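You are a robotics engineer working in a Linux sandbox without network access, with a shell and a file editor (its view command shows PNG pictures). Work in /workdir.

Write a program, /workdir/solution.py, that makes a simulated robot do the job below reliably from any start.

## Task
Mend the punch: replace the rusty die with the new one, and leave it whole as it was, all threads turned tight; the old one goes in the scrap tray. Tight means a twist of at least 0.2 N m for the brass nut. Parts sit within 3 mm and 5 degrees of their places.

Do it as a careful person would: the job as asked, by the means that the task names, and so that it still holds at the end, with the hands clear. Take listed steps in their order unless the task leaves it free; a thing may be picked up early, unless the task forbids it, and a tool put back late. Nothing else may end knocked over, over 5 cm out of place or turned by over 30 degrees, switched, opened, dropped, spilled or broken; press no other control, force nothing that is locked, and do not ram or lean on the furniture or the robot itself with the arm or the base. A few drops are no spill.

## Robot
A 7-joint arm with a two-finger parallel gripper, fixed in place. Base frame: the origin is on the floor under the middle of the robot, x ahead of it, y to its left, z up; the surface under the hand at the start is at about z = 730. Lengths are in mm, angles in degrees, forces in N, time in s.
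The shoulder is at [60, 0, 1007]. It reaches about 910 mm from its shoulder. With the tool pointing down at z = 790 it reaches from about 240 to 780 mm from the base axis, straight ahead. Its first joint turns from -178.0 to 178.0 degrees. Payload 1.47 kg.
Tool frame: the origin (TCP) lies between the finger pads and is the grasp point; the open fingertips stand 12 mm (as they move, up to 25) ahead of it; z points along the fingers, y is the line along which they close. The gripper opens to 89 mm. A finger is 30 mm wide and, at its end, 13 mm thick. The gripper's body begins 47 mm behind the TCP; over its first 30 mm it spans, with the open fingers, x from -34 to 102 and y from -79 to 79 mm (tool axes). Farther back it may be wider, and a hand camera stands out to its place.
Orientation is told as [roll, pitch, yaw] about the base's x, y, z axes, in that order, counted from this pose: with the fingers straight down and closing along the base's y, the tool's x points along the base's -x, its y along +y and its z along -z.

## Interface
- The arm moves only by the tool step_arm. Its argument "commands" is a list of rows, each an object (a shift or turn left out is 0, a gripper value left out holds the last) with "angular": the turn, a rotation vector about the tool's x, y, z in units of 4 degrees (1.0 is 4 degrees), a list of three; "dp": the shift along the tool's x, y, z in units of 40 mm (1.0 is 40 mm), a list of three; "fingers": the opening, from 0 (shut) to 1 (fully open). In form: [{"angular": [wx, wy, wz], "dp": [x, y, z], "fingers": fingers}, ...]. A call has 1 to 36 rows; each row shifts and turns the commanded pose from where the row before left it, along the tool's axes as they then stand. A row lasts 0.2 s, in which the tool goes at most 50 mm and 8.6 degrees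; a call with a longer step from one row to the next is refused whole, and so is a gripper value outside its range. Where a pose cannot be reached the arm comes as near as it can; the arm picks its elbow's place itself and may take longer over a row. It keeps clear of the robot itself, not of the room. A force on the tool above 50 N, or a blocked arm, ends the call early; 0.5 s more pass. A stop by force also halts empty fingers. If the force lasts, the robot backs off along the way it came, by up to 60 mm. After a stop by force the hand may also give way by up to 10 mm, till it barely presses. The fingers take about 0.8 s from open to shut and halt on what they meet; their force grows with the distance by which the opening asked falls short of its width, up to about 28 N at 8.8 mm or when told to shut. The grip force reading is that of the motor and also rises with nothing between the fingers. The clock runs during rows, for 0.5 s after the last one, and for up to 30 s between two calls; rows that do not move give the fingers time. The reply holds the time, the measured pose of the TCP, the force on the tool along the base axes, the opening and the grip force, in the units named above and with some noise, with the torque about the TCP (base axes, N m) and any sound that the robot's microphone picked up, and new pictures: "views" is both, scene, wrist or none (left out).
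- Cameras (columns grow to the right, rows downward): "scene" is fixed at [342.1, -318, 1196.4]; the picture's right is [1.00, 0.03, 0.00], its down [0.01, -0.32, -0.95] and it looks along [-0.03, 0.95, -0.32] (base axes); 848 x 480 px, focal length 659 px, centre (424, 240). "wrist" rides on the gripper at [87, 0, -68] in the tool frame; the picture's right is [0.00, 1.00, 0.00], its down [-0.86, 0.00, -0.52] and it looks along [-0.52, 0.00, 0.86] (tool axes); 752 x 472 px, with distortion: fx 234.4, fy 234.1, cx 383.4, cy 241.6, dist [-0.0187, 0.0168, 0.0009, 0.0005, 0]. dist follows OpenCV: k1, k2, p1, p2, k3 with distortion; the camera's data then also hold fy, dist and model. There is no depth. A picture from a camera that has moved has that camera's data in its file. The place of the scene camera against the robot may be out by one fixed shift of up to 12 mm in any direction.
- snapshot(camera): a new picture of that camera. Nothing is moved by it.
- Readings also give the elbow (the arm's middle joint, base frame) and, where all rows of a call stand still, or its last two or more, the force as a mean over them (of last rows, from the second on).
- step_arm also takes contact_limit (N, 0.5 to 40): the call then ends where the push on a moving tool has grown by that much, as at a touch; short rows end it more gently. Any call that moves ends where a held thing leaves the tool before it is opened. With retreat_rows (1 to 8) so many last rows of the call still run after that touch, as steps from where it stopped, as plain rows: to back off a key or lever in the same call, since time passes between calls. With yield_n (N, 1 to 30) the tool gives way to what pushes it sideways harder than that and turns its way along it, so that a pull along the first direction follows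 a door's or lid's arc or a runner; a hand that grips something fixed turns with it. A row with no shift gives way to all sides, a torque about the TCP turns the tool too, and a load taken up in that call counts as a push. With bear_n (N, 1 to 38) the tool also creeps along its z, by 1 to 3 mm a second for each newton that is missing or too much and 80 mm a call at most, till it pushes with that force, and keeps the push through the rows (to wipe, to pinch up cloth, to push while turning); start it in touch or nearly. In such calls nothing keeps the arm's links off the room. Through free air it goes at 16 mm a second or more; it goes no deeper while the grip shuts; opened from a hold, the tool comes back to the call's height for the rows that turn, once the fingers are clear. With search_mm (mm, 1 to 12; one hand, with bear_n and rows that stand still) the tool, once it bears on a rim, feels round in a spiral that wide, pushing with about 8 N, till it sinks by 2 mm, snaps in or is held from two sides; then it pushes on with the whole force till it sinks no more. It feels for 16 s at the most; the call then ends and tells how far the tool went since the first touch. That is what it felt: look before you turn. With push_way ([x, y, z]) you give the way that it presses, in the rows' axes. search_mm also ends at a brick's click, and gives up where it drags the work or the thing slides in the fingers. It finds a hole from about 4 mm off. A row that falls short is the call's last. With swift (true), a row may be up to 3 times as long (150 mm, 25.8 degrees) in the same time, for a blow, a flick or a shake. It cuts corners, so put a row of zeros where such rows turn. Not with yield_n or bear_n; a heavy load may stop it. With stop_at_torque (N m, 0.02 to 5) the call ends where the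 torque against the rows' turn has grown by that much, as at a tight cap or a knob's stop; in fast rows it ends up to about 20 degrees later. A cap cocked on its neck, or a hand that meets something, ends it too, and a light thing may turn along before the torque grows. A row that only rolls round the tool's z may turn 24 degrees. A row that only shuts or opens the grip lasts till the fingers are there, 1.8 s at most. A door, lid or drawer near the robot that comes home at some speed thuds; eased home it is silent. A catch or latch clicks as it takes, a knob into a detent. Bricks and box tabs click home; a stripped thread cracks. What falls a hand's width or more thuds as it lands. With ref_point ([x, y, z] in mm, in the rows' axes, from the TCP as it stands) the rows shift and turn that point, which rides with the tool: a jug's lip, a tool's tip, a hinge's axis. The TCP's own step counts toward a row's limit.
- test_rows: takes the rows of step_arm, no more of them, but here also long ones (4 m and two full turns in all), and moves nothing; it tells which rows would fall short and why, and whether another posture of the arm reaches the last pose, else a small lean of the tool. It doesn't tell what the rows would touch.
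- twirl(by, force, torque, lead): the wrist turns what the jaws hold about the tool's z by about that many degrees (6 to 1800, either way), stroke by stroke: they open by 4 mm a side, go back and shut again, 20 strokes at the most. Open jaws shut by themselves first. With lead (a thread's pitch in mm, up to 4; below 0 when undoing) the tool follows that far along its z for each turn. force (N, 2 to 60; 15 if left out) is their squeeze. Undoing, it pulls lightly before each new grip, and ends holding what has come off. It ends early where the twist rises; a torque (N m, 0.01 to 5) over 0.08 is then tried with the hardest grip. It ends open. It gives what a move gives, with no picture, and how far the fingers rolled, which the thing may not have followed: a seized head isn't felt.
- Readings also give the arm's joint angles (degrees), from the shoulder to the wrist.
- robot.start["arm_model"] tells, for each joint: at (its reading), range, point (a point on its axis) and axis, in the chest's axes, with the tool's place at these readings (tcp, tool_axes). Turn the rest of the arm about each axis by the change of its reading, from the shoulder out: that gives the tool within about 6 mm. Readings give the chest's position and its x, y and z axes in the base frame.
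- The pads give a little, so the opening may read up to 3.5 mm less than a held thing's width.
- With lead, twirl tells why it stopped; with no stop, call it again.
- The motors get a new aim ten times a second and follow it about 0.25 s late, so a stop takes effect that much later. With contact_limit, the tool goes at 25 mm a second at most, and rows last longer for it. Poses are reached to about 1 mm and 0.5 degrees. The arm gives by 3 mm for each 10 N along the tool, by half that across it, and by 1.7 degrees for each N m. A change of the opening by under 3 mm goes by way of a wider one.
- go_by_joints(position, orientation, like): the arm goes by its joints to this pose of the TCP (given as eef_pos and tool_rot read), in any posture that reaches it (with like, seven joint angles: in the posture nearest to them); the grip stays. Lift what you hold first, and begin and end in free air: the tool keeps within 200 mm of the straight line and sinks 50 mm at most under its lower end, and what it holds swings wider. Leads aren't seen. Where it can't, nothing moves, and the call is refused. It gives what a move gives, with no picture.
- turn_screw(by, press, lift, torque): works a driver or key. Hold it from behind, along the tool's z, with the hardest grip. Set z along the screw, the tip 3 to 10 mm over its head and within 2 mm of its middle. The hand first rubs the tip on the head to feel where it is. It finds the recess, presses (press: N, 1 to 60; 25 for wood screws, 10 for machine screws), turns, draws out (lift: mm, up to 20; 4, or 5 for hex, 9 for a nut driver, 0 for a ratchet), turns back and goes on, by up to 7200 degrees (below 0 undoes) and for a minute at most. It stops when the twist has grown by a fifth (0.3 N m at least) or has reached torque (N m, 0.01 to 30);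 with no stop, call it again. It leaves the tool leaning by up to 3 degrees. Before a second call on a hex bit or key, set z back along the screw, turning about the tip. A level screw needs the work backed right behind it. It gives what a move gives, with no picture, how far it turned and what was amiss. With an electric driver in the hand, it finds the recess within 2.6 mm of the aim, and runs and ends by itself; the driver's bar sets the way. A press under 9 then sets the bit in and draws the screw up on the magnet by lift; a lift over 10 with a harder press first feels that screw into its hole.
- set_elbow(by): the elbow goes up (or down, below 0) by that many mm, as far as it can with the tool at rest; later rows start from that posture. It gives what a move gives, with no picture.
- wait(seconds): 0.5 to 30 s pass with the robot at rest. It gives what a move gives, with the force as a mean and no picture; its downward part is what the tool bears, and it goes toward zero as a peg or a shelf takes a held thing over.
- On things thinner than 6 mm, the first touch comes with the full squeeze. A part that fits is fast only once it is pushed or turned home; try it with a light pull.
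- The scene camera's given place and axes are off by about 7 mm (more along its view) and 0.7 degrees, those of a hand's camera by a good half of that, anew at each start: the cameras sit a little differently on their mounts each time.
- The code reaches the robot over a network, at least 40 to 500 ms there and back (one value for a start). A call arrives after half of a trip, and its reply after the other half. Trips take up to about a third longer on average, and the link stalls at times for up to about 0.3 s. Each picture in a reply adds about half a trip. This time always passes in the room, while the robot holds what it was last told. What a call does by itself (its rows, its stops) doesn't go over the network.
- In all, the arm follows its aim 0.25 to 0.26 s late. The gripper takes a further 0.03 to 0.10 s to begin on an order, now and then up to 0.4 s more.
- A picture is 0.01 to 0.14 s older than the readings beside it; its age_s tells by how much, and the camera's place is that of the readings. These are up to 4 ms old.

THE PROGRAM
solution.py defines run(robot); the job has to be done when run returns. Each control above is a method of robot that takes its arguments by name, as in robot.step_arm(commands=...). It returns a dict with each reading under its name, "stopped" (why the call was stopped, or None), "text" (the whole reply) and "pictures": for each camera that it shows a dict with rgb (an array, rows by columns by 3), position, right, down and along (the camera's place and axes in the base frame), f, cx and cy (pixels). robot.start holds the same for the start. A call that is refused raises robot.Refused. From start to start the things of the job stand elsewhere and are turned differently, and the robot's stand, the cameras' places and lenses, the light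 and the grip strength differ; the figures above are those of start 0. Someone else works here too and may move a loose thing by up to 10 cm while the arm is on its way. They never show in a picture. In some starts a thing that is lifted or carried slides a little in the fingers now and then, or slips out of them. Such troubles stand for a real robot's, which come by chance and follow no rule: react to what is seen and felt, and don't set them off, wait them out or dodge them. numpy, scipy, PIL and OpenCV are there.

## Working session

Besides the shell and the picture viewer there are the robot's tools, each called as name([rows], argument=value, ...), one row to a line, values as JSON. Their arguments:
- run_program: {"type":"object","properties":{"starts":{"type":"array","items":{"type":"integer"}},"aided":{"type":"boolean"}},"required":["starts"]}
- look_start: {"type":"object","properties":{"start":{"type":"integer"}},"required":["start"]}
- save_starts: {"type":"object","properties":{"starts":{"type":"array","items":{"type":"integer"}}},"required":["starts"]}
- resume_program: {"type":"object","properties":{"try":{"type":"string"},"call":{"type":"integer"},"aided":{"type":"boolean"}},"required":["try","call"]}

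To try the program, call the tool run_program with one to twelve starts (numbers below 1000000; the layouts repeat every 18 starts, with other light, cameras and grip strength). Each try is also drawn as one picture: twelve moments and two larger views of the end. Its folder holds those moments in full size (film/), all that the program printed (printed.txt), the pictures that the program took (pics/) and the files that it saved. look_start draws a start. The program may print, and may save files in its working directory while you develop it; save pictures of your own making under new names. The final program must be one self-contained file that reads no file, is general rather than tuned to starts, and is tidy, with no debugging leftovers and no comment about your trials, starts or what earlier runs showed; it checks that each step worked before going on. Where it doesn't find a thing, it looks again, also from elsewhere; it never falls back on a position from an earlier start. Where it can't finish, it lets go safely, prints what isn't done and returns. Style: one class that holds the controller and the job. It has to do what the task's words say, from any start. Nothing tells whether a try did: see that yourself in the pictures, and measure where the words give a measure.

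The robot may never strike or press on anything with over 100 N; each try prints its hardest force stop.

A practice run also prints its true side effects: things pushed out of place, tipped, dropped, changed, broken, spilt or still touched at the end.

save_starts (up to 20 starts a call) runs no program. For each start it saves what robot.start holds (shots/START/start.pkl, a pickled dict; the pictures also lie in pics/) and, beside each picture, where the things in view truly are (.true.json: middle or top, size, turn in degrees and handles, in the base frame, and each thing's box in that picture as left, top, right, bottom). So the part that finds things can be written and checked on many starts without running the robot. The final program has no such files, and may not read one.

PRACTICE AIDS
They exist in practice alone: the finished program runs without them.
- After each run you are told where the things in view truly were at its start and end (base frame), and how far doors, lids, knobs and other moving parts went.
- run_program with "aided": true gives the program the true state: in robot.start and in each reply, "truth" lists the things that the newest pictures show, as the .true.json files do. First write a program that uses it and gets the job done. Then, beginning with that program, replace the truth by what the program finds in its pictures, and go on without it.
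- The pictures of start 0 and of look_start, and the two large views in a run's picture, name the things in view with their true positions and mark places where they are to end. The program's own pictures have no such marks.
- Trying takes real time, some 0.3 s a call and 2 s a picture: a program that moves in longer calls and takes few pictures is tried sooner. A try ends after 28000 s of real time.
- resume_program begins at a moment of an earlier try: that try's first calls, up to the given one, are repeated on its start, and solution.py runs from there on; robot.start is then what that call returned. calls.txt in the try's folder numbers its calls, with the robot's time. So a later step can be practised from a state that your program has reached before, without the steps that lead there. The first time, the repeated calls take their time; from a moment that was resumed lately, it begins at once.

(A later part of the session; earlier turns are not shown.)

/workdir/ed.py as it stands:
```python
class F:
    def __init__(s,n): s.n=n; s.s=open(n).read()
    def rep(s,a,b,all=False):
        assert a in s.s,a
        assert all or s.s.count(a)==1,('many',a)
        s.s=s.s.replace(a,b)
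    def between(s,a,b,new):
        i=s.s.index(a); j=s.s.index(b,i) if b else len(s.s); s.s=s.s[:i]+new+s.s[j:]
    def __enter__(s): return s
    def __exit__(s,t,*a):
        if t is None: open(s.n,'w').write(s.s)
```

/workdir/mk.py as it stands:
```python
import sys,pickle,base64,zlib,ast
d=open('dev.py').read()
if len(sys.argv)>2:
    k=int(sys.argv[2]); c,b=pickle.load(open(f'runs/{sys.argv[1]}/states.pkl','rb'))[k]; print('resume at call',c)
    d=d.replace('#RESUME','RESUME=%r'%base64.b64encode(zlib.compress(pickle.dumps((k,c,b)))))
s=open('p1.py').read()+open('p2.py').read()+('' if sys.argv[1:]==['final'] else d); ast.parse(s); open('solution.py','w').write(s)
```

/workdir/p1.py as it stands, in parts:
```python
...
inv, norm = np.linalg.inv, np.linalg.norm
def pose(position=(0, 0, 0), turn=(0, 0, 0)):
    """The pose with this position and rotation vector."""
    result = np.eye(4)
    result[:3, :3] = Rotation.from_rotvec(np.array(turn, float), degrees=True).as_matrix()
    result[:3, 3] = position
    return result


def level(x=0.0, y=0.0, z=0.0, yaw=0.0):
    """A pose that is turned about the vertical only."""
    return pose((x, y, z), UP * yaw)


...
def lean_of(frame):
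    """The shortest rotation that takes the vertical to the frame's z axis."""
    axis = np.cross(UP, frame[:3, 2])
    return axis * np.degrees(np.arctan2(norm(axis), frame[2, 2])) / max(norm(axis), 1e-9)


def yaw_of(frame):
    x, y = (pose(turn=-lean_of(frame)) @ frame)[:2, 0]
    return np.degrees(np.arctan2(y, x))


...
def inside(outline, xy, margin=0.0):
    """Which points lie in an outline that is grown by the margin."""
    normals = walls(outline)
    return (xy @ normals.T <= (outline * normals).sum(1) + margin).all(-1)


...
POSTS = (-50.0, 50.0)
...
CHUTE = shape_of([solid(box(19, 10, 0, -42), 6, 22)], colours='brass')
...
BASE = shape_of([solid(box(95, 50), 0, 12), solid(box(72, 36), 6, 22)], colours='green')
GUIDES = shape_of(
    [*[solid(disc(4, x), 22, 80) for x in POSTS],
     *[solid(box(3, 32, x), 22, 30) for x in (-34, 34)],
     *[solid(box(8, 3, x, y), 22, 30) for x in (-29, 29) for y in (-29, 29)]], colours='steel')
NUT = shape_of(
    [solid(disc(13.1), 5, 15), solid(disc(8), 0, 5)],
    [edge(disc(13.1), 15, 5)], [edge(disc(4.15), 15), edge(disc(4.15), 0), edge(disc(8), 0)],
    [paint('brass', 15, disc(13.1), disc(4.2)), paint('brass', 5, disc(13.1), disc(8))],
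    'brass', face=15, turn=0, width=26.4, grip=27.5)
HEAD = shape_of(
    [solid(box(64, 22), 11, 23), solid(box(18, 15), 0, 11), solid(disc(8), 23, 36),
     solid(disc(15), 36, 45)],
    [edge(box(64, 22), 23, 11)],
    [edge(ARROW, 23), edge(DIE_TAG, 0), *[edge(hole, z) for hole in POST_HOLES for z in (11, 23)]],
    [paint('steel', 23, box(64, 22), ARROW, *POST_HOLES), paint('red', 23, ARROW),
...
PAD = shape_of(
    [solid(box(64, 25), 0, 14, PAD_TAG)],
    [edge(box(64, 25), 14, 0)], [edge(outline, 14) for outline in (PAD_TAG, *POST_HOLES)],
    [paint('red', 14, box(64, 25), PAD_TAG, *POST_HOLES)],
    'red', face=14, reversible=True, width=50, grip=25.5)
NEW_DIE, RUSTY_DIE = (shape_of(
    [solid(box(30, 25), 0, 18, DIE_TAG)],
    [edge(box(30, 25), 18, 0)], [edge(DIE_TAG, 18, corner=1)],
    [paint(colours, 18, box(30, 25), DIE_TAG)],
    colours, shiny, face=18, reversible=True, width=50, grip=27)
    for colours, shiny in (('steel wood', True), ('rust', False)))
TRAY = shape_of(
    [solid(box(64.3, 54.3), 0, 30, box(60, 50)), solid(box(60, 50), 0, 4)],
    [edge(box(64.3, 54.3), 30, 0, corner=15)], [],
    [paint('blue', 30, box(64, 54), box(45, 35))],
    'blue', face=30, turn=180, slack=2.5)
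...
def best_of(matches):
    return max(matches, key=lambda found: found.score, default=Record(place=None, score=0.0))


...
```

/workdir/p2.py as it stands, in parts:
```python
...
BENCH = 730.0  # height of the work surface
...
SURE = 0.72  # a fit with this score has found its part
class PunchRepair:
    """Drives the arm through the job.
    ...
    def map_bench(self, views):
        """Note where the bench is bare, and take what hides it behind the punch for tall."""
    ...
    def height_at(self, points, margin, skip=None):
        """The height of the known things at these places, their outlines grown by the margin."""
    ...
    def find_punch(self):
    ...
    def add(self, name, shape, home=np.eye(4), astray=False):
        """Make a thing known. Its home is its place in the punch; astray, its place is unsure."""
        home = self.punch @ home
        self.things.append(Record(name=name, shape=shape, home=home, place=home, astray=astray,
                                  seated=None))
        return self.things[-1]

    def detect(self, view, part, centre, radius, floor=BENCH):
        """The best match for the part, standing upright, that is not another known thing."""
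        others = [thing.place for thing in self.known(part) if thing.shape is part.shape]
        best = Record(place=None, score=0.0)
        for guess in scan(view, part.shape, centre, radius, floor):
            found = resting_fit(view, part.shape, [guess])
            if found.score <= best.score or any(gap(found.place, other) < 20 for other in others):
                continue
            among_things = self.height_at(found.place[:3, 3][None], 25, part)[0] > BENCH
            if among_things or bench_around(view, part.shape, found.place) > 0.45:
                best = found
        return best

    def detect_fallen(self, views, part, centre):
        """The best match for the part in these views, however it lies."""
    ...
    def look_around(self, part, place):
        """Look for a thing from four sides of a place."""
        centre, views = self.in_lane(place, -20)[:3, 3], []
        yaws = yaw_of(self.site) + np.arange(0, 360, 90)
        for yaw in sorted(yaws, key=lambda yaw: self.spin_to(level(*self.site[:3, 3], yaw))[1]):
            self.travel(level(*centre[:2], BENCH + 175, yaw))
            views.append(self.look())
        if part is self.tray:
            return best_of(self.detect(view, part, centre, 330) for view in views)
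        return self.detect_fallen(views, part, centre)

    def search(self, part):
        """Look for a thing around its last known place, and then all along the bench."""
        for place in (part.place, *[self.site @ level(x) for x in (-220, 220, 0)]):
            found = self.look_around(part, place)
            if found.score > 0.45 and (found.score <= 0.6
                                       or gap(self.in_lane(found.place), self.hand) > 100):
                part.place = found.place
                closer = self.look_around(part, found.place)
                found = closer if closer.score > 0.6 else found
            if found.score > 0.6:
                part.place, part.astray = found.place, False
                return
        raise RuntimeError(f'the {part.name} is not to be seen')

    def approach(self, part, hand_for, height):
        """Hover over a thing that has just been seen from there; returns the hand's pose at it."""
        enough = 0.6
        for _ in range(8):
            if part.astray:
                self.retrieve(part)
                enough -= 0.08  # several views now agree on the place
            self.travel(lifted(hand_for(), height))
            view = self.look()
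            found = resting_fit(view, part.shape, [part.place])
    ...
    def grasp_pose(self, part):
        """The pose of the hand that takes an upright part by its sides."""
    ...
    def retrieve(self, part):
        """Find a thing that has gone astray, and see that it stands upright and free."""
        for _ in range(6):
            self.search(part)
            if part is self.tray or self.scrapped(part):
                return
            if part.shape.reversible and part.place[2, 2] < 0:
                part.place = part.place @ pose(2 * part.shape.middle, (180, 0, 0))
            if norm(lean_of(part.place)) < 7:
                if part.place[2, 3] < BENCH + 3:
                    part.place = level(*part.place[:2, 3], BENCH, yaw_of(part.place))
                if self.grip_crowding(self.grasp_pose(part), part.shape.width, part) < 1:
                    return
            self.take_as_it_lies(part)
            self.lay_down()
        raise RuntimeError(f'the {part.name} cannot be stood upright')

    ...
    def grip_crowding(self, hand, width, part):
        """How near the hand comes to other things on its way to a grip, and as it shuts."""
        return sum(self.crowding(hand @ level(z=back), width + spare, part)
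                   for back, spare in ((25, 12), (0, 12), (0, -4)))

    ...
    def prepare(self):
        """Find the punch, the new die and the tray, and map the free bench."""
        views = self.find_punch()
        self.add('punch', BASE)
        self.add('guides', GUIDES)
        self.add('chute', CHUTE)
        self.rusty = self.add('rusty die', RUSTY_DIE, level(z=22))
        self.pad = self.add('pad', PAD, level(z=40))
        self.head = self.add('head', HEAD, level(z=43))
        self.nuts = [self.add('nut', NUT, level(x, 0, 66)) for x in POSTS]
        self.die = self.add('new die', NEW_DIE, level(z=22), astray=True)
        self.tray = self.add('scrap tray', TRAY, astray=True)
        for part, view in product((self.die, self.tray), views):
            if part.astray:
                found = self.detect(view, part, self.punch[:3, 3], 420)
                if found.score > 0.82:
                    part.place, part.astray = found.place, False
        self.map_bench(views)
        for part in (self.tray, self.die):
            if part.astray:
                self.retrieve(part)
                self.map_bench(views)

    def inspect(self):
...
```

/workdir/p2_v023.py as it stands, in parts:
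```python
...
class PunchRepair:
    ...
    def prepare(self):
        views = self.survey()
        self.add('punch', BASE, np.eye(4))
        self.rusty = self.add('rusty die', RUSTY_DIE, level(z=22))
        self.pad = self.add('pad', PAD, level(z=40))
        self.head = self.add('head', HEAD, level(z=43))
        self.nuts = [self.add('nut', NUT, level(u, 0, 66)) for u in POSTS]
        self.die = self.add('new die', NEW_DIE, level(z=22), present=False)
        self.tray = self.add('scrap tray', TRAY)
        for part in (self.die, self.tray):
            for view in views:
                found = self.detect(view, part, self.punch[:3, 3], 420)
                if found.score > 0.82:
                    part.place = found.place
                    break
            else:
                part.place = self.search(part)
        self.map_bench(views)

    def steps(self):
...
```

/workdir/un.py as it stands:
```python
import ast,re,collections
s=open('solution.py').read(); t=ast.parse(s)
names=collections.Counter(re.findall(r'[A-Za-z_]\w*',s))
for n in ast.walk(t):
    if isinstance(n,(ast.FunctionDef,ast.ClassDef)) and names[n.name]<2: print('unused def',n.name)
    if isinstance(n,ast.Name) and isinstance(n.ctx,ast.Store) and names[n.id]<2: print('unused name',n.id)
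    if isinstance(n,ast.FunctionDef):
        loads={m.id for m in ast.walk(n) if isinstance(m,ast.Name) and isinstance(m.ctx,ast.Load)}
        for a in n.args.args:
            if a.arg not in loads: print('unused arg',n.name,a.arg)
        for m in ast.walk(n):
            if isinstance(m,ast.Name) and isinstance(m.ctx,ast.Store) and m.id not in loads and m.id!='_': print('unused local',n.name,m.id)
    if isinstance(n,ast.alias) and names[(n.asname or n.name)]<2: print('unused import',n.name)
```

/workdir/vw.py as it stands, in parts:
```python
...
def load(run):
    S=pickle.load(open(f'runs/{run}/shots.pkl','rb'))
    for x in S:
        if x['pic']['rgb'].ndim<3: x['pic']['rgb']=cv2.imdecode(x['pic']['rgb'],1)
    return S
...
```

View /workdir/runs/050_start312/film.png

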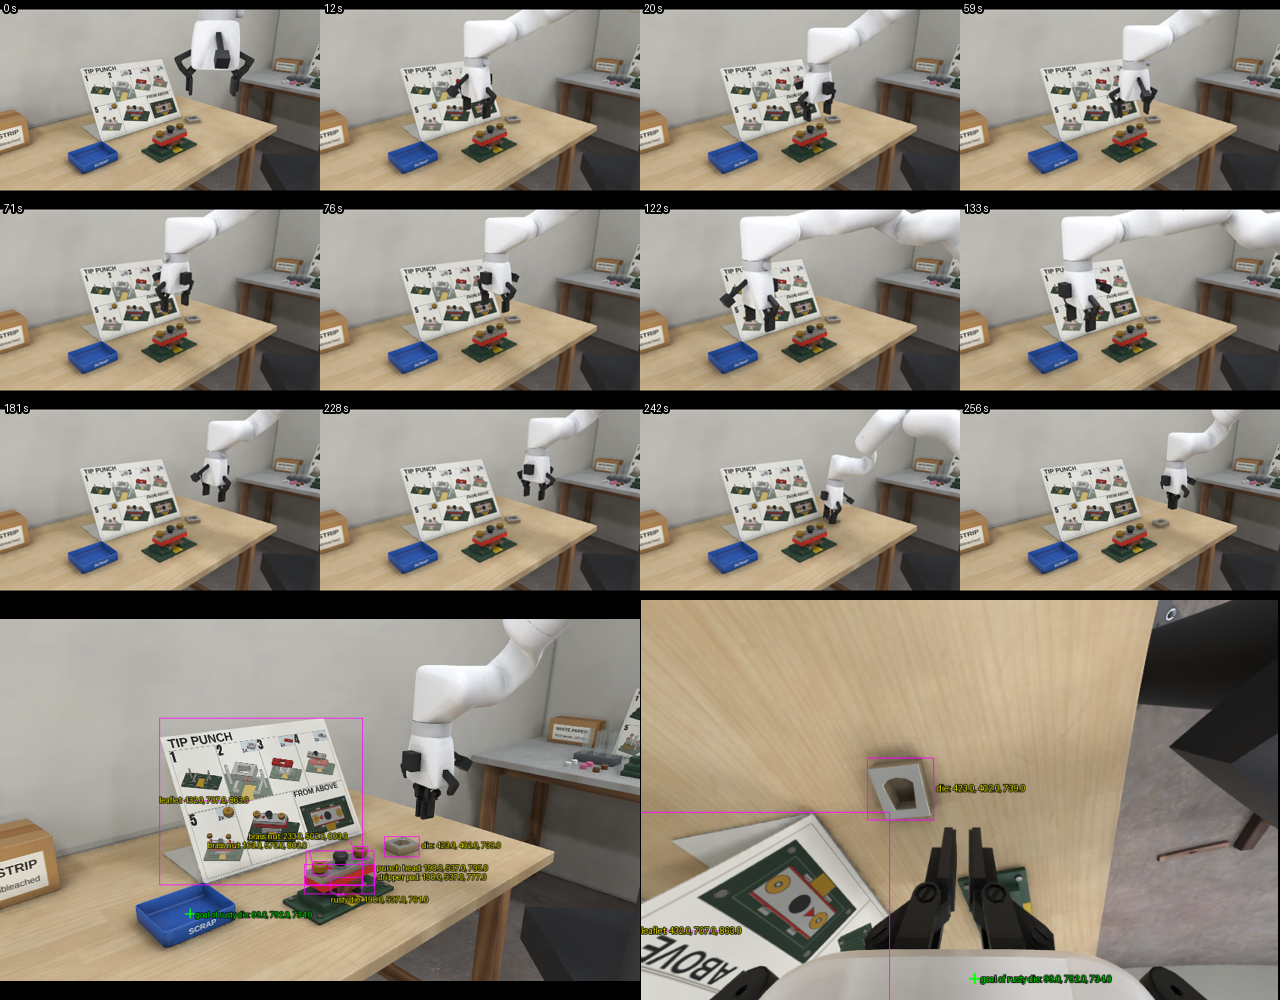

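```bash
cd /workdir && cat runs/050_start312/pics/005_wrist.json; echo; cat t17.py; echo ----; cat dev.py; echo ----; cat lg.py
```

```text
{"position": [102.7, 480.3, 1027.2], "right": [-0.7061, 0.708, 0.0037], "down": [0.6094, 0.6049, 0.5126], "along": [0.3608, 0.3643, -0.8586], "f": 234.4, "cx": 383.4, "cy": 241.6, "fy": 234.1, "dist": [-0.0187, 0.0168, 0.0009, 0.0005, 0], "model": "radial", "age_s": 0.022}
# replay look_around detections from logged runs
import time,re,sys
from tv import *
exec(open('p2.py').read())
SH=dict(BASE=BASE,GUIDES=GUIDES,CHUTE=CHUTE,NUT=NUT,HEAD=HEAD,PAD=PAD,NEW_DIE=NEW_DIE,RUSTY_DIE=RUSTY_DIE,TRAY=TRAY)
def job(run,call):
    st=pickle.load(open(f'runs/{run}/states.pkl','rb')); k=max(k for k in st if st[k][0]<=call)
    j=PunchRepair.__new__(PunchRepair); j.__dict__.update(pickle.loads(st[k][1]))
    for t in j.things: t.shape=SH[t.key]
    if not any(t.key=='GUIDES' for t in j.things): j.add('guides',GUIDES)
    return j,k
def cases(run):
    pics=[];n=0
    for l in open(f'runs/{run}/log.txt'):
        if l[0]=='#': n=int(l.split()[0][1:])
        if l.startswith('  PIC'): pics.append(int(l.split()[1]))
        if '> look_around' in l: yield n,pics[-4:],l.split("'")[1],l.strip()[15:]
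if __name__=='__main__':
  for run in sys.argv[1:]:
    S=load(run)
    for n,idx,name,old in cases(run):
        j,k=job(run,n); part=[t for t in j.things if t.name==name]
        part=part[1] if name=='nut' and k in(2,10) else part[0]
        part.astray=True; views=[V(S[i]) for i in idx]; t=time.time()
        f=j.detect_fallen(views,part,views[0].hand[:3,3])
        print(run[4:],n,old,'->',ps(None if f.place is None else inv(j.punch)@f.place),'%.2f'%f.score,'%.0fs'%(time.time()-t),flush=True)
----


# ======== development logging (not part of the final program) ========
import pickle, sys, traceback, time
LOG=open('log.txt','w'); SHOTS=[]; CALLS=[0]; SNAP={}
def _ps(T): return 'None' if T is None else '(%.1f,%.1f,%.1f|%.1f,t%.1f)'%(*T[:3,3],yaw_of(T),norm(lean_of(T)))
def _rel(job,T): return _ps(T if job.punch is None or T is None else inv(job.punch)@T)
def log(*a): print(*a,file=LOG,flush=True)
def _stack(): return '.'.join([f.name for f in traceback.extract_stack() if hasattr(PunchRepair,f.name) and f.name not in('run','send','follow','transfer','move','steps')][-3:])
class Spy:
    def __init__(s,r): s.r=r; s.start=r.start; s.Refused=r.Refused; s.job=None
    def step_arm(s,**k):
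        o=s.r.step_arm(**k); CALLS[0]+=1; j=s.job; j.state=o
        log('#%d'%CALLS[0],o['clock'],_stack(),'n%d'%len(k['commands']),_rel(j,j.hand),'F',*o.get('mean force',o['force']),'Tz',o['torque'][2],'w',o['gripper_width'],'q13',round(o['joint angles'][0]),round(o['joint angles'][2]),'q7',round(o['joint angles'][6]),('STOP '+o['stopped'].split('; the comm')[0][:110].replace('stopped in ','').replace('the force on the tool changed by as much as was asked','touch')) if o['stopped'] else '',*[x[:200] for x in o['text'].split('\n') if x.startswith(('sound','heard','search','felt','it ')) or 'microphone' in x])
        if 'wrist' in (o.get('pictures') or {}):
            p=dict(o['pictures']['wrist']); SHOTS.append({'tag':'%d %s'%(CALLS[0],_stack()),'cam':'wrist','pic':p,'truth':o.get('truth'),'eef_pos':o['eef_pos'],'tool_rot':o['tool_rot'],'w':o['gripper_width'],'mount':j.mount,'punch':j.punch,'light':j.light,'hold':j.hold if j.held else None})
            log('  PIC',len(SHOTS)-1,*[t['name'].replace('punch ','').replace('stripper ','').replace('brass ','')+_rel(j,level(*t['centre'][:2],t.get('foot_top_z',t['centre'][2:])[0],t['yaw'])).replace('t0.0','t%s'%t.get('tilt')) for t in o.get('truth') or [] if 'centre' in t and t['name'] not in('leaflet',) and norm(np.array(t['centre'][:2])-o['eef_pos'][:2])<(100 if 'around' in _stack() else 30)])
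        return o
    def set_elbow(s,**k):
        o=s.r.set_elbow(**k); CALLS[0]+=1; j=s.job; j.state=o; log('#%d'%CALLS[0],o['clock'],_stack(),'ELBOW',k,_rel(j,j.hand),o['joint angles'],o['elbow'],o['stopped'],o['text'].split('clock')[0][:200]); return o
    def __getattr__(s,n): return getattr(s.r,n)
def _wrap(name,fmt):
    f=getattr(PunchRepair,name)
    def g(self,*a,**k):
        o=f(self,*a,**k); log('  >',name,fmt(self,a,o)); return o
    setattr(PunchRepair,name,g)
_wrap('survey',lambda j,a,o:(len(o),j.light,_ps(j.punch),np.round([*j.mount[:3,3],*rotation_of(j.mount)],2).tolist()))
_wrap('detect',lambda j,a,o:(a[1].name,a[4:],_rel(j,o.place),round(float(o.score),2)))
_wrap('measure_hold',lambda j,a,o:(_ps(j.hold),_rel(j,j.hand@j.hold)))
_wrap('approach',lambda j,a,o:(a[0].name,_rel(j,a[0].place)))
_wrap('look_around',lambda j,a,o:(a[0].name,_rel(j,o.place),round(float(o.score),2)))
_wrap('best_grip',lambda j,a,o:(a[0].name,_rel(j,o[0]),o[1],'hold',_ps(inv(o[0])@a[0].place),np.round(j.best_pitch(a[0].shape,inv(o[0])@a[0].place),1).tolist(),'crowd %.1f'%j.crowding(o[0],o[1]+12,a[0])))
_wrap('free_spot',lambda j,a,o:_rel(j,o))
_wrap('feel_top',lambda j,a,o:round(o-730,2))
_wrap('recover',lambda j,a,o:str(a[0]))
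for _n in ('resting_fit','fit'):
    def _mk(f,n):
        def g(*a,**k):
            o=f(*a,**k); c=sys._getframe(1).f_code.co_name
            if c in ('approach','insert','measure_hold','survey','inspect','check'): log('  >',n,c,_rel(JOB[0],o.place),round(float(o.score),2))
            return o
        return g
    globals()[_n]=_mk(globals()[_n],_n)
JOB=[None]
STATES={}; RESUME=None
#RESUME
_SH=dict(BASE=BASE,GUIDES=GUIDES,CHUTE=CHUTE,NUT=NUT,HEAD=HEAD,PAD=PAD,NEW_DIE=NEW_DIE,RUSTY_DIE=RUSTY_DIE,TRAY=TRAY)
def _save(j,k):
    for t in j.things: t.key=[n for n,v in _SH.items() if v is t.shape][0]
    STATES[k]=(CALLS[0],pickle.dumps({a:b for a,b in vars(j).items() if a not in('robot','state')})); log('== step',k,'at call',CALLS[0])
def run(robot):
    s=Spy(robot); first=0
    if RESUME:
        import base64,zlib
        first,CALLS[0],blob=pickle.loads(zlib.decompress(base64.b64decode(RESUME)))
        j=PunchRepair.__new__(PunchRepair); j.__dict__.update(pickle.loads(blob)); j.robot=s; j.state=robot.start
        for t in j.things: t.shape=_SH[t.key]
        for t in j.nuts: t.__dict__.setdefault('seated',730+81+24.8)
    else: j=PunchRepair(s)
    s.job=JOB[0]=j; st=j.steps()
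    PunchRepair.steps=lambda self:[(n,(lambda k=k,f=f:(_save(j,k),f()))) for k,(n,f) in enumerate(st) if k>=first]
    try: j.run()
    except Exception: traceback.print_exc(file=sys.stdout)
    finally:
        for x in SHOTS: x['pic']['rgb']=cv2.imencode('.png',x['pic']['rgb'])[1]
        pickle.dump(SHOTS,open('shots.pkl','wb')); pickle.dump(STATES,open('states.pkl','wb'))
        if j.things: cv2.imwrite('map.png',np.dstack([j.wood*255,np.clip(j.clutter-730,0,255),np.clip((j.height_at(j.map_points(),0)-730)*2.8,0,255)]).astype(np.uint8)[::-1])
----
import sys,re
run=sys.argv[1]; a,b=int(sys.argv[2]),int(sys.argv[3]); pat=sys.argv[4] if len(sys.argv)>4 else '.'; W=int(sys.argv[5]) if len(sys.argv)>5 else 170
n=0
for l in open(f'runs/{run}/log.txt'):
    m=re.match(r'#(\d+)',l)
    if m: n=int(m.group(1))
    if a<=n<=b and re.search(pat,l): print(re.sub(r'\.0(?=[ ,|)])','',l.rstrip()).replace(',t0)',')')[:W])
```

```bash
cd /workdir && python - <<'EOF'
import cv2,numpy as np,glob
fs=sorted(glob.glob('runs/050_start312/pics/*_wrist.png'))[1:13]
im=[cv2.putText(cv2.resize(cv2.imread(f),None,fx=.66,fy=.66,interpolation=cv2.INTER_AREA),f[-13:-10],(5,20),0,.7,(0,0,255),2) for f in fs]
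cv2.imwrite('v/o.png',np.vstack([np.hstack(im[i:i+3]) for i in range(0,12,3)]))
EOF
```

```text
(no output)
```

View /workdir/v/o.png

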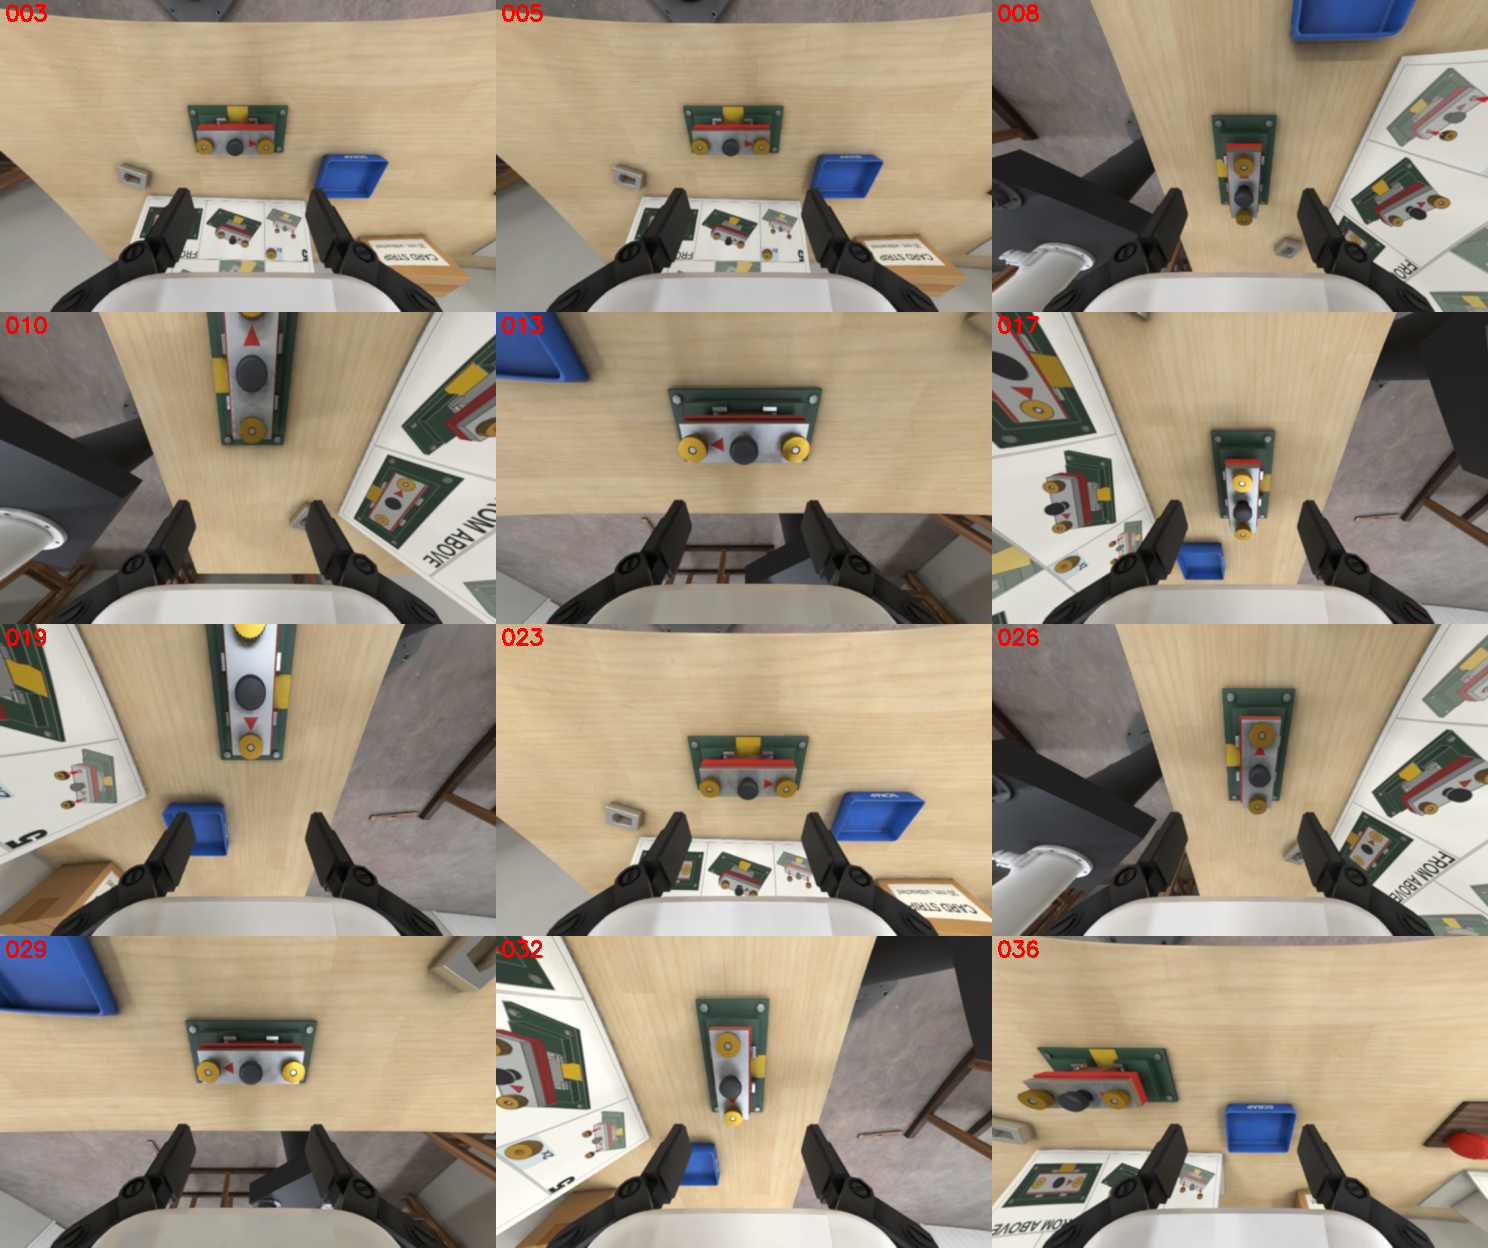

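```bash
cd /workdir && cat > t26.py <<'EOF'
# offline replay of prepare() from the pictures of a final (unlogged) run
import sys,json,glob,time,pickle
exec(open('p1.py').read()); exec(open('p2.py').read())
def ps(T): return 'None' if T is None else '(%.1f,%.1f,%.1f|%.1f,t%.1f)'%(*T[:3,3],yaw_of(T),norm(lean_of(T)))
S0=pickle.load(open(sorted(glob.glob('shots/*/start.pkl'))[0],'rb'))
def cam(p):
    c=pose(p['position']); c[:3,:3]=np.array([p['right'],p['down'],p['along']]).T; return c
H0=pose(S0['eef_pos'],Rotation.from_euler('xyz',S0['tool_rot'],degrees=True).as_rotvec(degrees=True))
NOM=inv(H0)@cam(S0['pictures']['wrist'])
def pics(run):
    out=[]
    for f in sorted(glob.glob(f'runs/{run}/pics/*_wrist.json')):
        p=json.load(open(f)); p['rgb']=cv2.imread(f[:-4]+'png')[...,::-1]; p['n']=f[-14:-11]; out.append(p)
    return out
class Fake:
    Refused=KeyError
    def __init__(s,run):
        s.P=pics(run); s.start=dict(S0); sc=json.load(open(f'runs/{run}/pics/000_scene.json')); sc['rgb']=cv2.imread(f'runs/{run}/pics/000_scene.png')[...,::-1]
        s.start['pictures']={'wrist':s.P[0],'scene':sc}; s.k=0; s.start.update(s.st(s.P[0]))
    def st(s,p):
        h=cam(p)@inv(NOM)
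        return {'eef_pos':h[:3,3],'tool_rot':Rotation.from_matrix(h[:3,:3]).as_euler('xyz',degrees=True),'gripper_width':88.6,'joint angles':[0]*7,'stopped':None}
    def step_arm(s,**k):
        if k.get('views'): s.k+=1
        return {**s.st(s.P[s.k]),'pictures':{'wrist':s.P[s.k]}}
def setup(run):
    j=PunchRepair(Fake(run)); views=j.find_punch()
    j.add('punch', BASE); j.add('guides', GUIDES); j.add('chute', CHUTE)
    j.rusty = j.add('rusty die', RUSTY_DIE, level(z=22)); j.pad = j.add('pad', PAD, level(z=40)); j.head = j.add('head', HEAD, level(z=43))
    j.nuts = [j.add('nut', NUT, level(x, 0, 66)) for x in POSTS]
    j.die = j.add('new die', NEW_DIE, level(z=22), astray=True); j.tray = j.add('scrap tray', TRAY, astray=True)
    return j,views
if __name__=='__main__':
  for run in sys.argv[1:]:
    j,views=setup(run); out=[]
    for part in (j.die,j.tray):
        r=[j.detect(v,part,j.punch[:3,3],420) for v in views]
        print(run,part.name,*['%.2f%s'%(f.score,'' if f.place is None else '(%d,%d)'%tuple(f.place[:2,3])) for f in r],flush=True)
EOF
export OMP_NUM_THREADS=1; (python t26.py 050_start312 050_start30{6,7,8,9} 050_start310 > o1.txt 2>&1 &  python t26.py 050_start31{1,3,4,5,6,7} > o2.txt 2>&1; wait); cat o1.txt o2.txt
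```

```text
050_start312 new die 0.81(458,436) 0.50(188,550) 0.67(247,489) 0.52(137,571) 0.60(205,530) 0.70(148,587)
050_start312 scrap tray 0.93(98,792) 0.70(98,792) 0.00 0.00 1.00(98,790) 0.99(97,792)
050_start306 new die 0.96(461,468) 0.64(291,445) 0.96(462,469) 0.62(245,467) 0.94(463,468) 0.68(253,477)
050_start306 scrap tray 0.97(203,686) 0.79(204,686) 0.00 0.65(232,671) 0.95(205,684) 0.95(203,687)
050_start307 new die 0.98(386,402) 0.95(386,403) 0.96(386,403) 0.94(387,402) 0.59(219,514) 0.65(146,585)
050_start307 scrap tray 0.97(302,623) 0.99(302,622) 0.97(301,623) 0.78(301,623) 0.96(301,623) 0.98(301,623)
050_start308 new die 0.97(339,407) 0.95(339,408) 0.97(339,407) 0.93(340,407) 0.92(340,407) 0.63(116,553)
050_start308 scrap tray 0.94(63,757) 0.04(132,685) 0.00 0.00 0.94(62,756) 0.99(64,758)
050_start309 new die 0.94(527,530) 0.71(324,553) 0.93(527,530) 0.58(296,559) 0.96(528,530) 0.65(290,587)
050_start309 scrap tray 0.95(239,792) 0.03(309,721) 0.00 0.00 0.94(239,791) 0.69(256,791)
050_start310 new die 0.95(281,572) 0.60(124,547) 0.97(281,573) 0.67(160,478) 0.93(282,572) 0.60(78,585)
050_start310 scrap tray 1.00(26,796) 0.05(98,720) 0.00 0.00 0.99(26,793) 0.99(29,793)
050_start311 new die 0.97(516,402) 0.69(289,446) 0.97(517,402) 0.69(245,467) 0.95(517,402) 0.65(257,477)
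050_start311 scrap tray 0.95(205,685) 0.71(204,685) 0.00 0.00 0.99(203,687) 0.99(204,688)
050_start313 new die 0.96(377,383) 0.85(377,384) 0.93(377,384) 0.49(200,446) 0.62(178,488) 0.65(115,549)
050_start313 scrap tray 1.00(63,759) 0.13(150,698) 0.00 0.00 1.00(64,754) 0.99(65,757)
050_start314 new die 0.95(200,321) 0.97(200,321) 0.92(201,321) 0.97(200,321) 0.98(201,320) 0.58(184,475)
050_start314 scrap tray 0.95(134,685) 0.76(134,685) 0.00 0.63(163,669) 1.00(135,683) 0.99(134,688)
050_start315 new die 0.84(527,103) 0.88(527,103) 0.84(527,103) 0.68(401,355) 0.97(527,102) 0.69(416,359)
050_start315 scrap tray 0.93(558,238) 0.97(558,236) 0.97(558,238) 0.81(560,238) 1.00(559,238) 0.97(557,238)
050_start316 new die 0.89(521,95) 0.90(522,96) 0.87(523,96) 0.63(397,172) 0.95(523,95) 0.66(418,307)
050_start316 scrap tray 1.00(531,493) 0.13(546,391) 0.00 0.00 0.99(529,489) 0.99(528,489)
050_start317 new die 0.96(400,347) 0.87(400,348) 0.97(400,348) 0.96(401,347) 0.81(401,348) 0.65(257,548)
050_start317 scrap tray 0.95(204,756) 0.73(204,756) 0.00 0.66(233,740) 0.96(204,756) 0.93(203,757)
```

```bash
cd /workdir && cat > e_.py <<'EOF'
from ed import F
with F('p2.py') as f:
    f.rep('''        """The best match for the part, standing upright, that is not another known thing."""
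''','''        """The best match for the part, standing upright, that is not the punch or its own twin."""
''')
    f.rep('''            among_things = self.height_at(found.place[:3, 3][None], 25, part)[0] > BENCH
''','''            if inside(BASE.solids[0].outline, (inv(self.punch) @ found.place)[:2, 3]):
                continue
            among_things = self.height_at(found.place[:3, 3][None], 25, part)[0] > BENCH
''')
    f.rep('''            if found.score > 0.6:
                part.place, part.astray = found.place, False
                return
        raise RuntimeError(f'the {part.name} is not to be seen')
''','''            if found.score > 0.6:
                self.note_place(part, found.place)
                return
        raise RuntimeError(f'the {part.name} is not to be seen')

    @staticmethod
    def note_place(part, place):
        """Keep a pose: the right way up if that is all the same, and flat if it nearly is."""
        if part.shape.reversible and place[2, 2] < 0:
            place = place @ pose(2 * part.shape.middle, (180, 0, 0))
        if norm(lean_of(place)) < 7 and place[2, 3] < BENCH + 3:
            place = level(*place[:2, 3], BENCH, yaw_of(place))
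        part.place, part.astray = place, False
''')
    f.rep('''            if part.shape.reversible and part.place[2, 2] < 0:
                part.place = part.place @ pose(2 * part.shape.middle, (180, 0, 0))
            if norm(lean_of(part.place)) < 7:
                if part.place[2, 3] < BENCH + 3:
                    part.place = level(*part.place[:2, 3], BENCH, yaw_of(part.place))
                if self.grip_crowding(self.grasp_pose(part), part.shape.width, part) < 1:
                    return
''','''            if (norm(lean_of(part.place)) < 7
                    and self.grip_crowding(self.grasp_pose(part), part.shape.width, part) < 1):
                return
''')
    f.rep('''        for part, view in product((self.die, self.tray), views):
            if part.astray:
                found = self.detect(view, part, self.punch[:3, 3], 420)
                if found.score > 0.82:
                    part.place, part.astray = found.place, False
        self.map_bench(views)
        for part in (self.tray, self.die):
            if part.astray:
                self.retrieve(part)
                self.map_bench(views)
''','''        for part in (self.die, self.tray):
            found = best_of(self.detect(view, part, self.punch[:3, 3], 420) for view in views)
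            if found.score > SURE:
                self.note_place(part, found.place)
        self.map_bench(views)
        for part in (self.tray, self.die):
            if part.astray:
                self.search(part)
                self.map_bench(views)
''')
EOF
python e_.py && export OMP_NUM_THREADS=1; (python t26.py 050_start312 050_start30{6,7,8,9} 050_start310 > o1.txt 2>&1 &  python t26.py 050_start31{1,3,4,5,6,7} > o2.txt 2>&1; wait); grep -h "new die" o1.txt o2.txt; grep -h -i "error" o1.txt o2.txt
```

```text
050_start312 new die 0.81(458,436) 0.00 0.00 0.00 0.35(467,545) 0.28(365,666)
050_start306 new die 0.96(461,468) 0.00 0.96(462,469) 0.00 0.94(463,468) 0.38(465,578)
050_start307 new die 0.98(386,402) 0.95(386,403) 0.96(386,403) 0.94(387,402) 0.58(486,654) 0.00
050_start308 new die 0.97(339,407) 0.95(339,408) 0.97(339,407) 0.93(340,407) 0.92(340,407) 0.22(239,534)
050_start309 new die 0.94(527,530) 0.46(420,452) 0.93(527,530) 0.00 0.96(528,530) 0.43(469,742)
050_start310 new die 0.95(281,572) 0.51(292,778) 0.97(281,573) 0.00 0.93(282,572) 0.54(291,777)
050_start311 new die 0.97(516,402) 0.00 0.97(517,402) 0.00 0.95(517,402) 0.00
050_start313 new die 0.96(377,383) 0.85(377,384) 0.93(377,384) 0.00 0.00 0.38(203,782)
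050_start314 new die 0.95(200,321) 0.97(200,321) 0.92(201,321) 0.97(200,321) 0.98(201,320) 0.40(297,740)
050_start315 new die 0.84(527,103) 0.88(527,103) 0.84(527,103) 0.00 0.97(527,102) 0.24(471,257)
050_start316 new die 0.89(521,95) 0.90(522,96) 0.87(523,96) 0.00 0.95(523,95) 0.38(643,421)
050_start317 new die 0.96(400,347) 0.87(400,348) 0.97(400,348) 0.96(401,347) 0.81(401,348) 0.25(380,535)
```

```bash
cd /workdir && python - <<'EOF'
import cv2,numpy as np,glob
im=[]
for s in (306,307,308,309,310,311,313,314,315,316,317):
    f=sorted(glob.glob(f'runs/050_start{s}/pics/*_wrist.png'))[-1]
    i=cv2.imread(f)[60:330,200:560].copy(); cv2.putText(i,str(s),(5,20),0,.7,(0,0,255),2); im.append(i)
im.append(im[0]*0)
cv2.imwrite('v/o.png',np.vstack([np.hstack(im[i:i+4]) for i in range(0,12,4)]))
EOF
```

```text
(no output)
```

View /workdir/v/o.png

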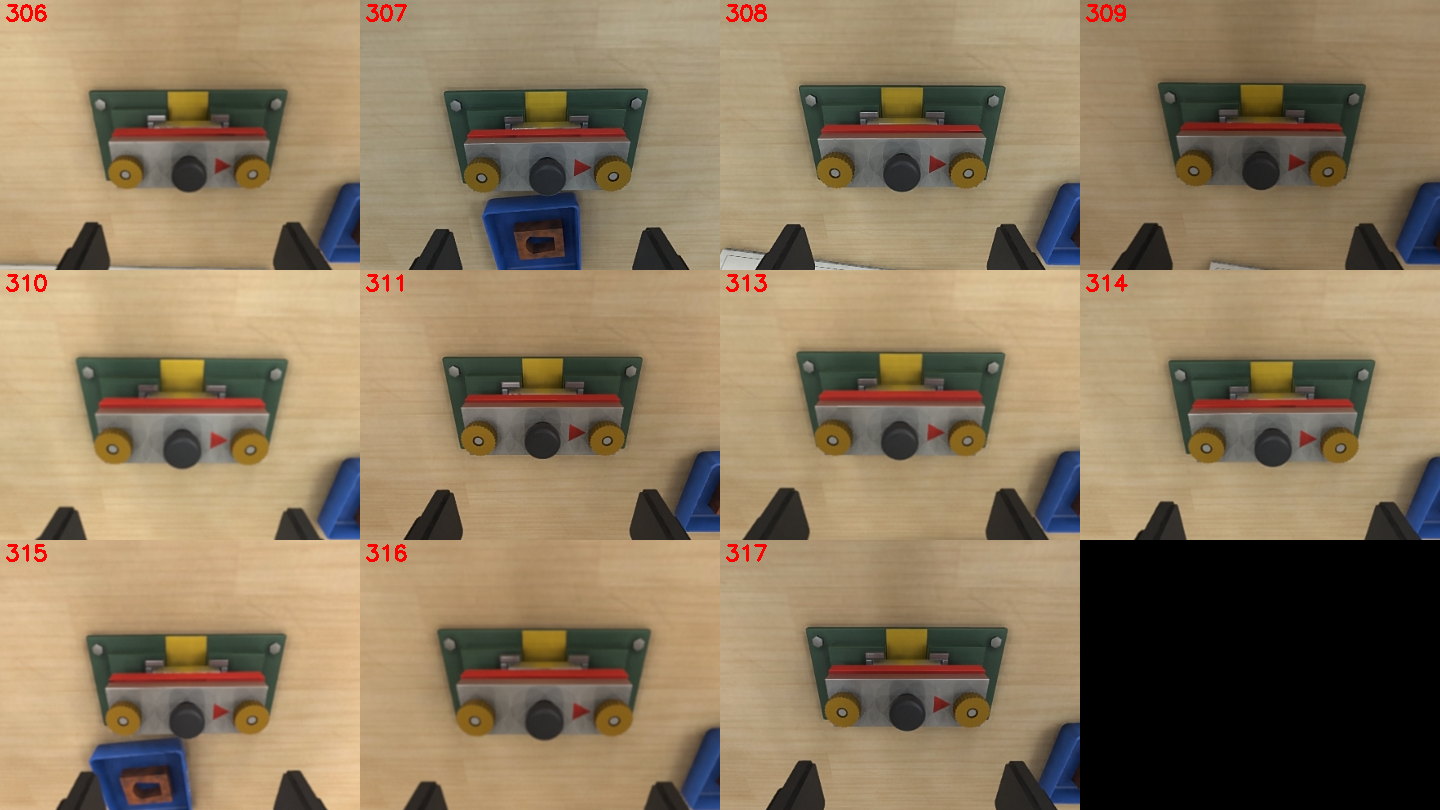

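```bash
cd /workdir && cat > e_.py <<'EOF'
from ed import F
with F('p2.py') as f:
    f.rep('''        if part is self.tray:
            return best_of(self.detect(view, part, centre, 330) for view in views)
        return self.detect_fallen(views, part, centre)
''','''        matches = [] if part is self.tray else [self.detect_fallen(views, part, centre)]
        if best_of(matches).score <= 0.6:
            standing = (self.detect(view, part, centre, 330) for view in views)
            matches += [found for found in standing if found.score > SURE]
        return best_of(matches)
''')
EOF
python e_.py && cat > t27.py <<'EOF'
from t26 import *
j,views=setup('050_start312')
for part in (j.tray,):
    f=best_of(j.detect(v,part,j.punch[:3,3],420) for v in views); j.note_place(part,f.place)
j.map_bench(views)
j.travel=lambda g:None
for place in (j.punch,j.site@level(-220),j.site@level(220)):
    t=time.time(); f=j.look_around(j.die,place); print(ps(f.place),f.score,time.time()-t,flush=True)
j.note_place(j.die,f.place); print(j.grip_crowding(j.grasp_pose(j.die),50,j.die)); j.map_bench(views); print(j.grip_crowding(j.grasp_pose(j.die),50,j.die))
EOF
OMP_NUM_THREADS=1 python t27.py
```

```text
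(458.1,437.0,730.0|-69.1,t0.0) 0.880266316626064 45.546141147613525
(242.9,787.7,735.6|45.6,t8.2) 0.35290378331718647 44.70292329788208
(461.6,437.7,728.4|-69.5,t1.1) 0.8990317354741851 6.042179107666016
25.000595408623553
0.0
```

```bash
cd /workdir && python mk.py final && python un.py; awk 'length>100{print FILENAME": "FNR}' solution.py; cp solution.py final_051.py
```

```text
unused def __init__
```

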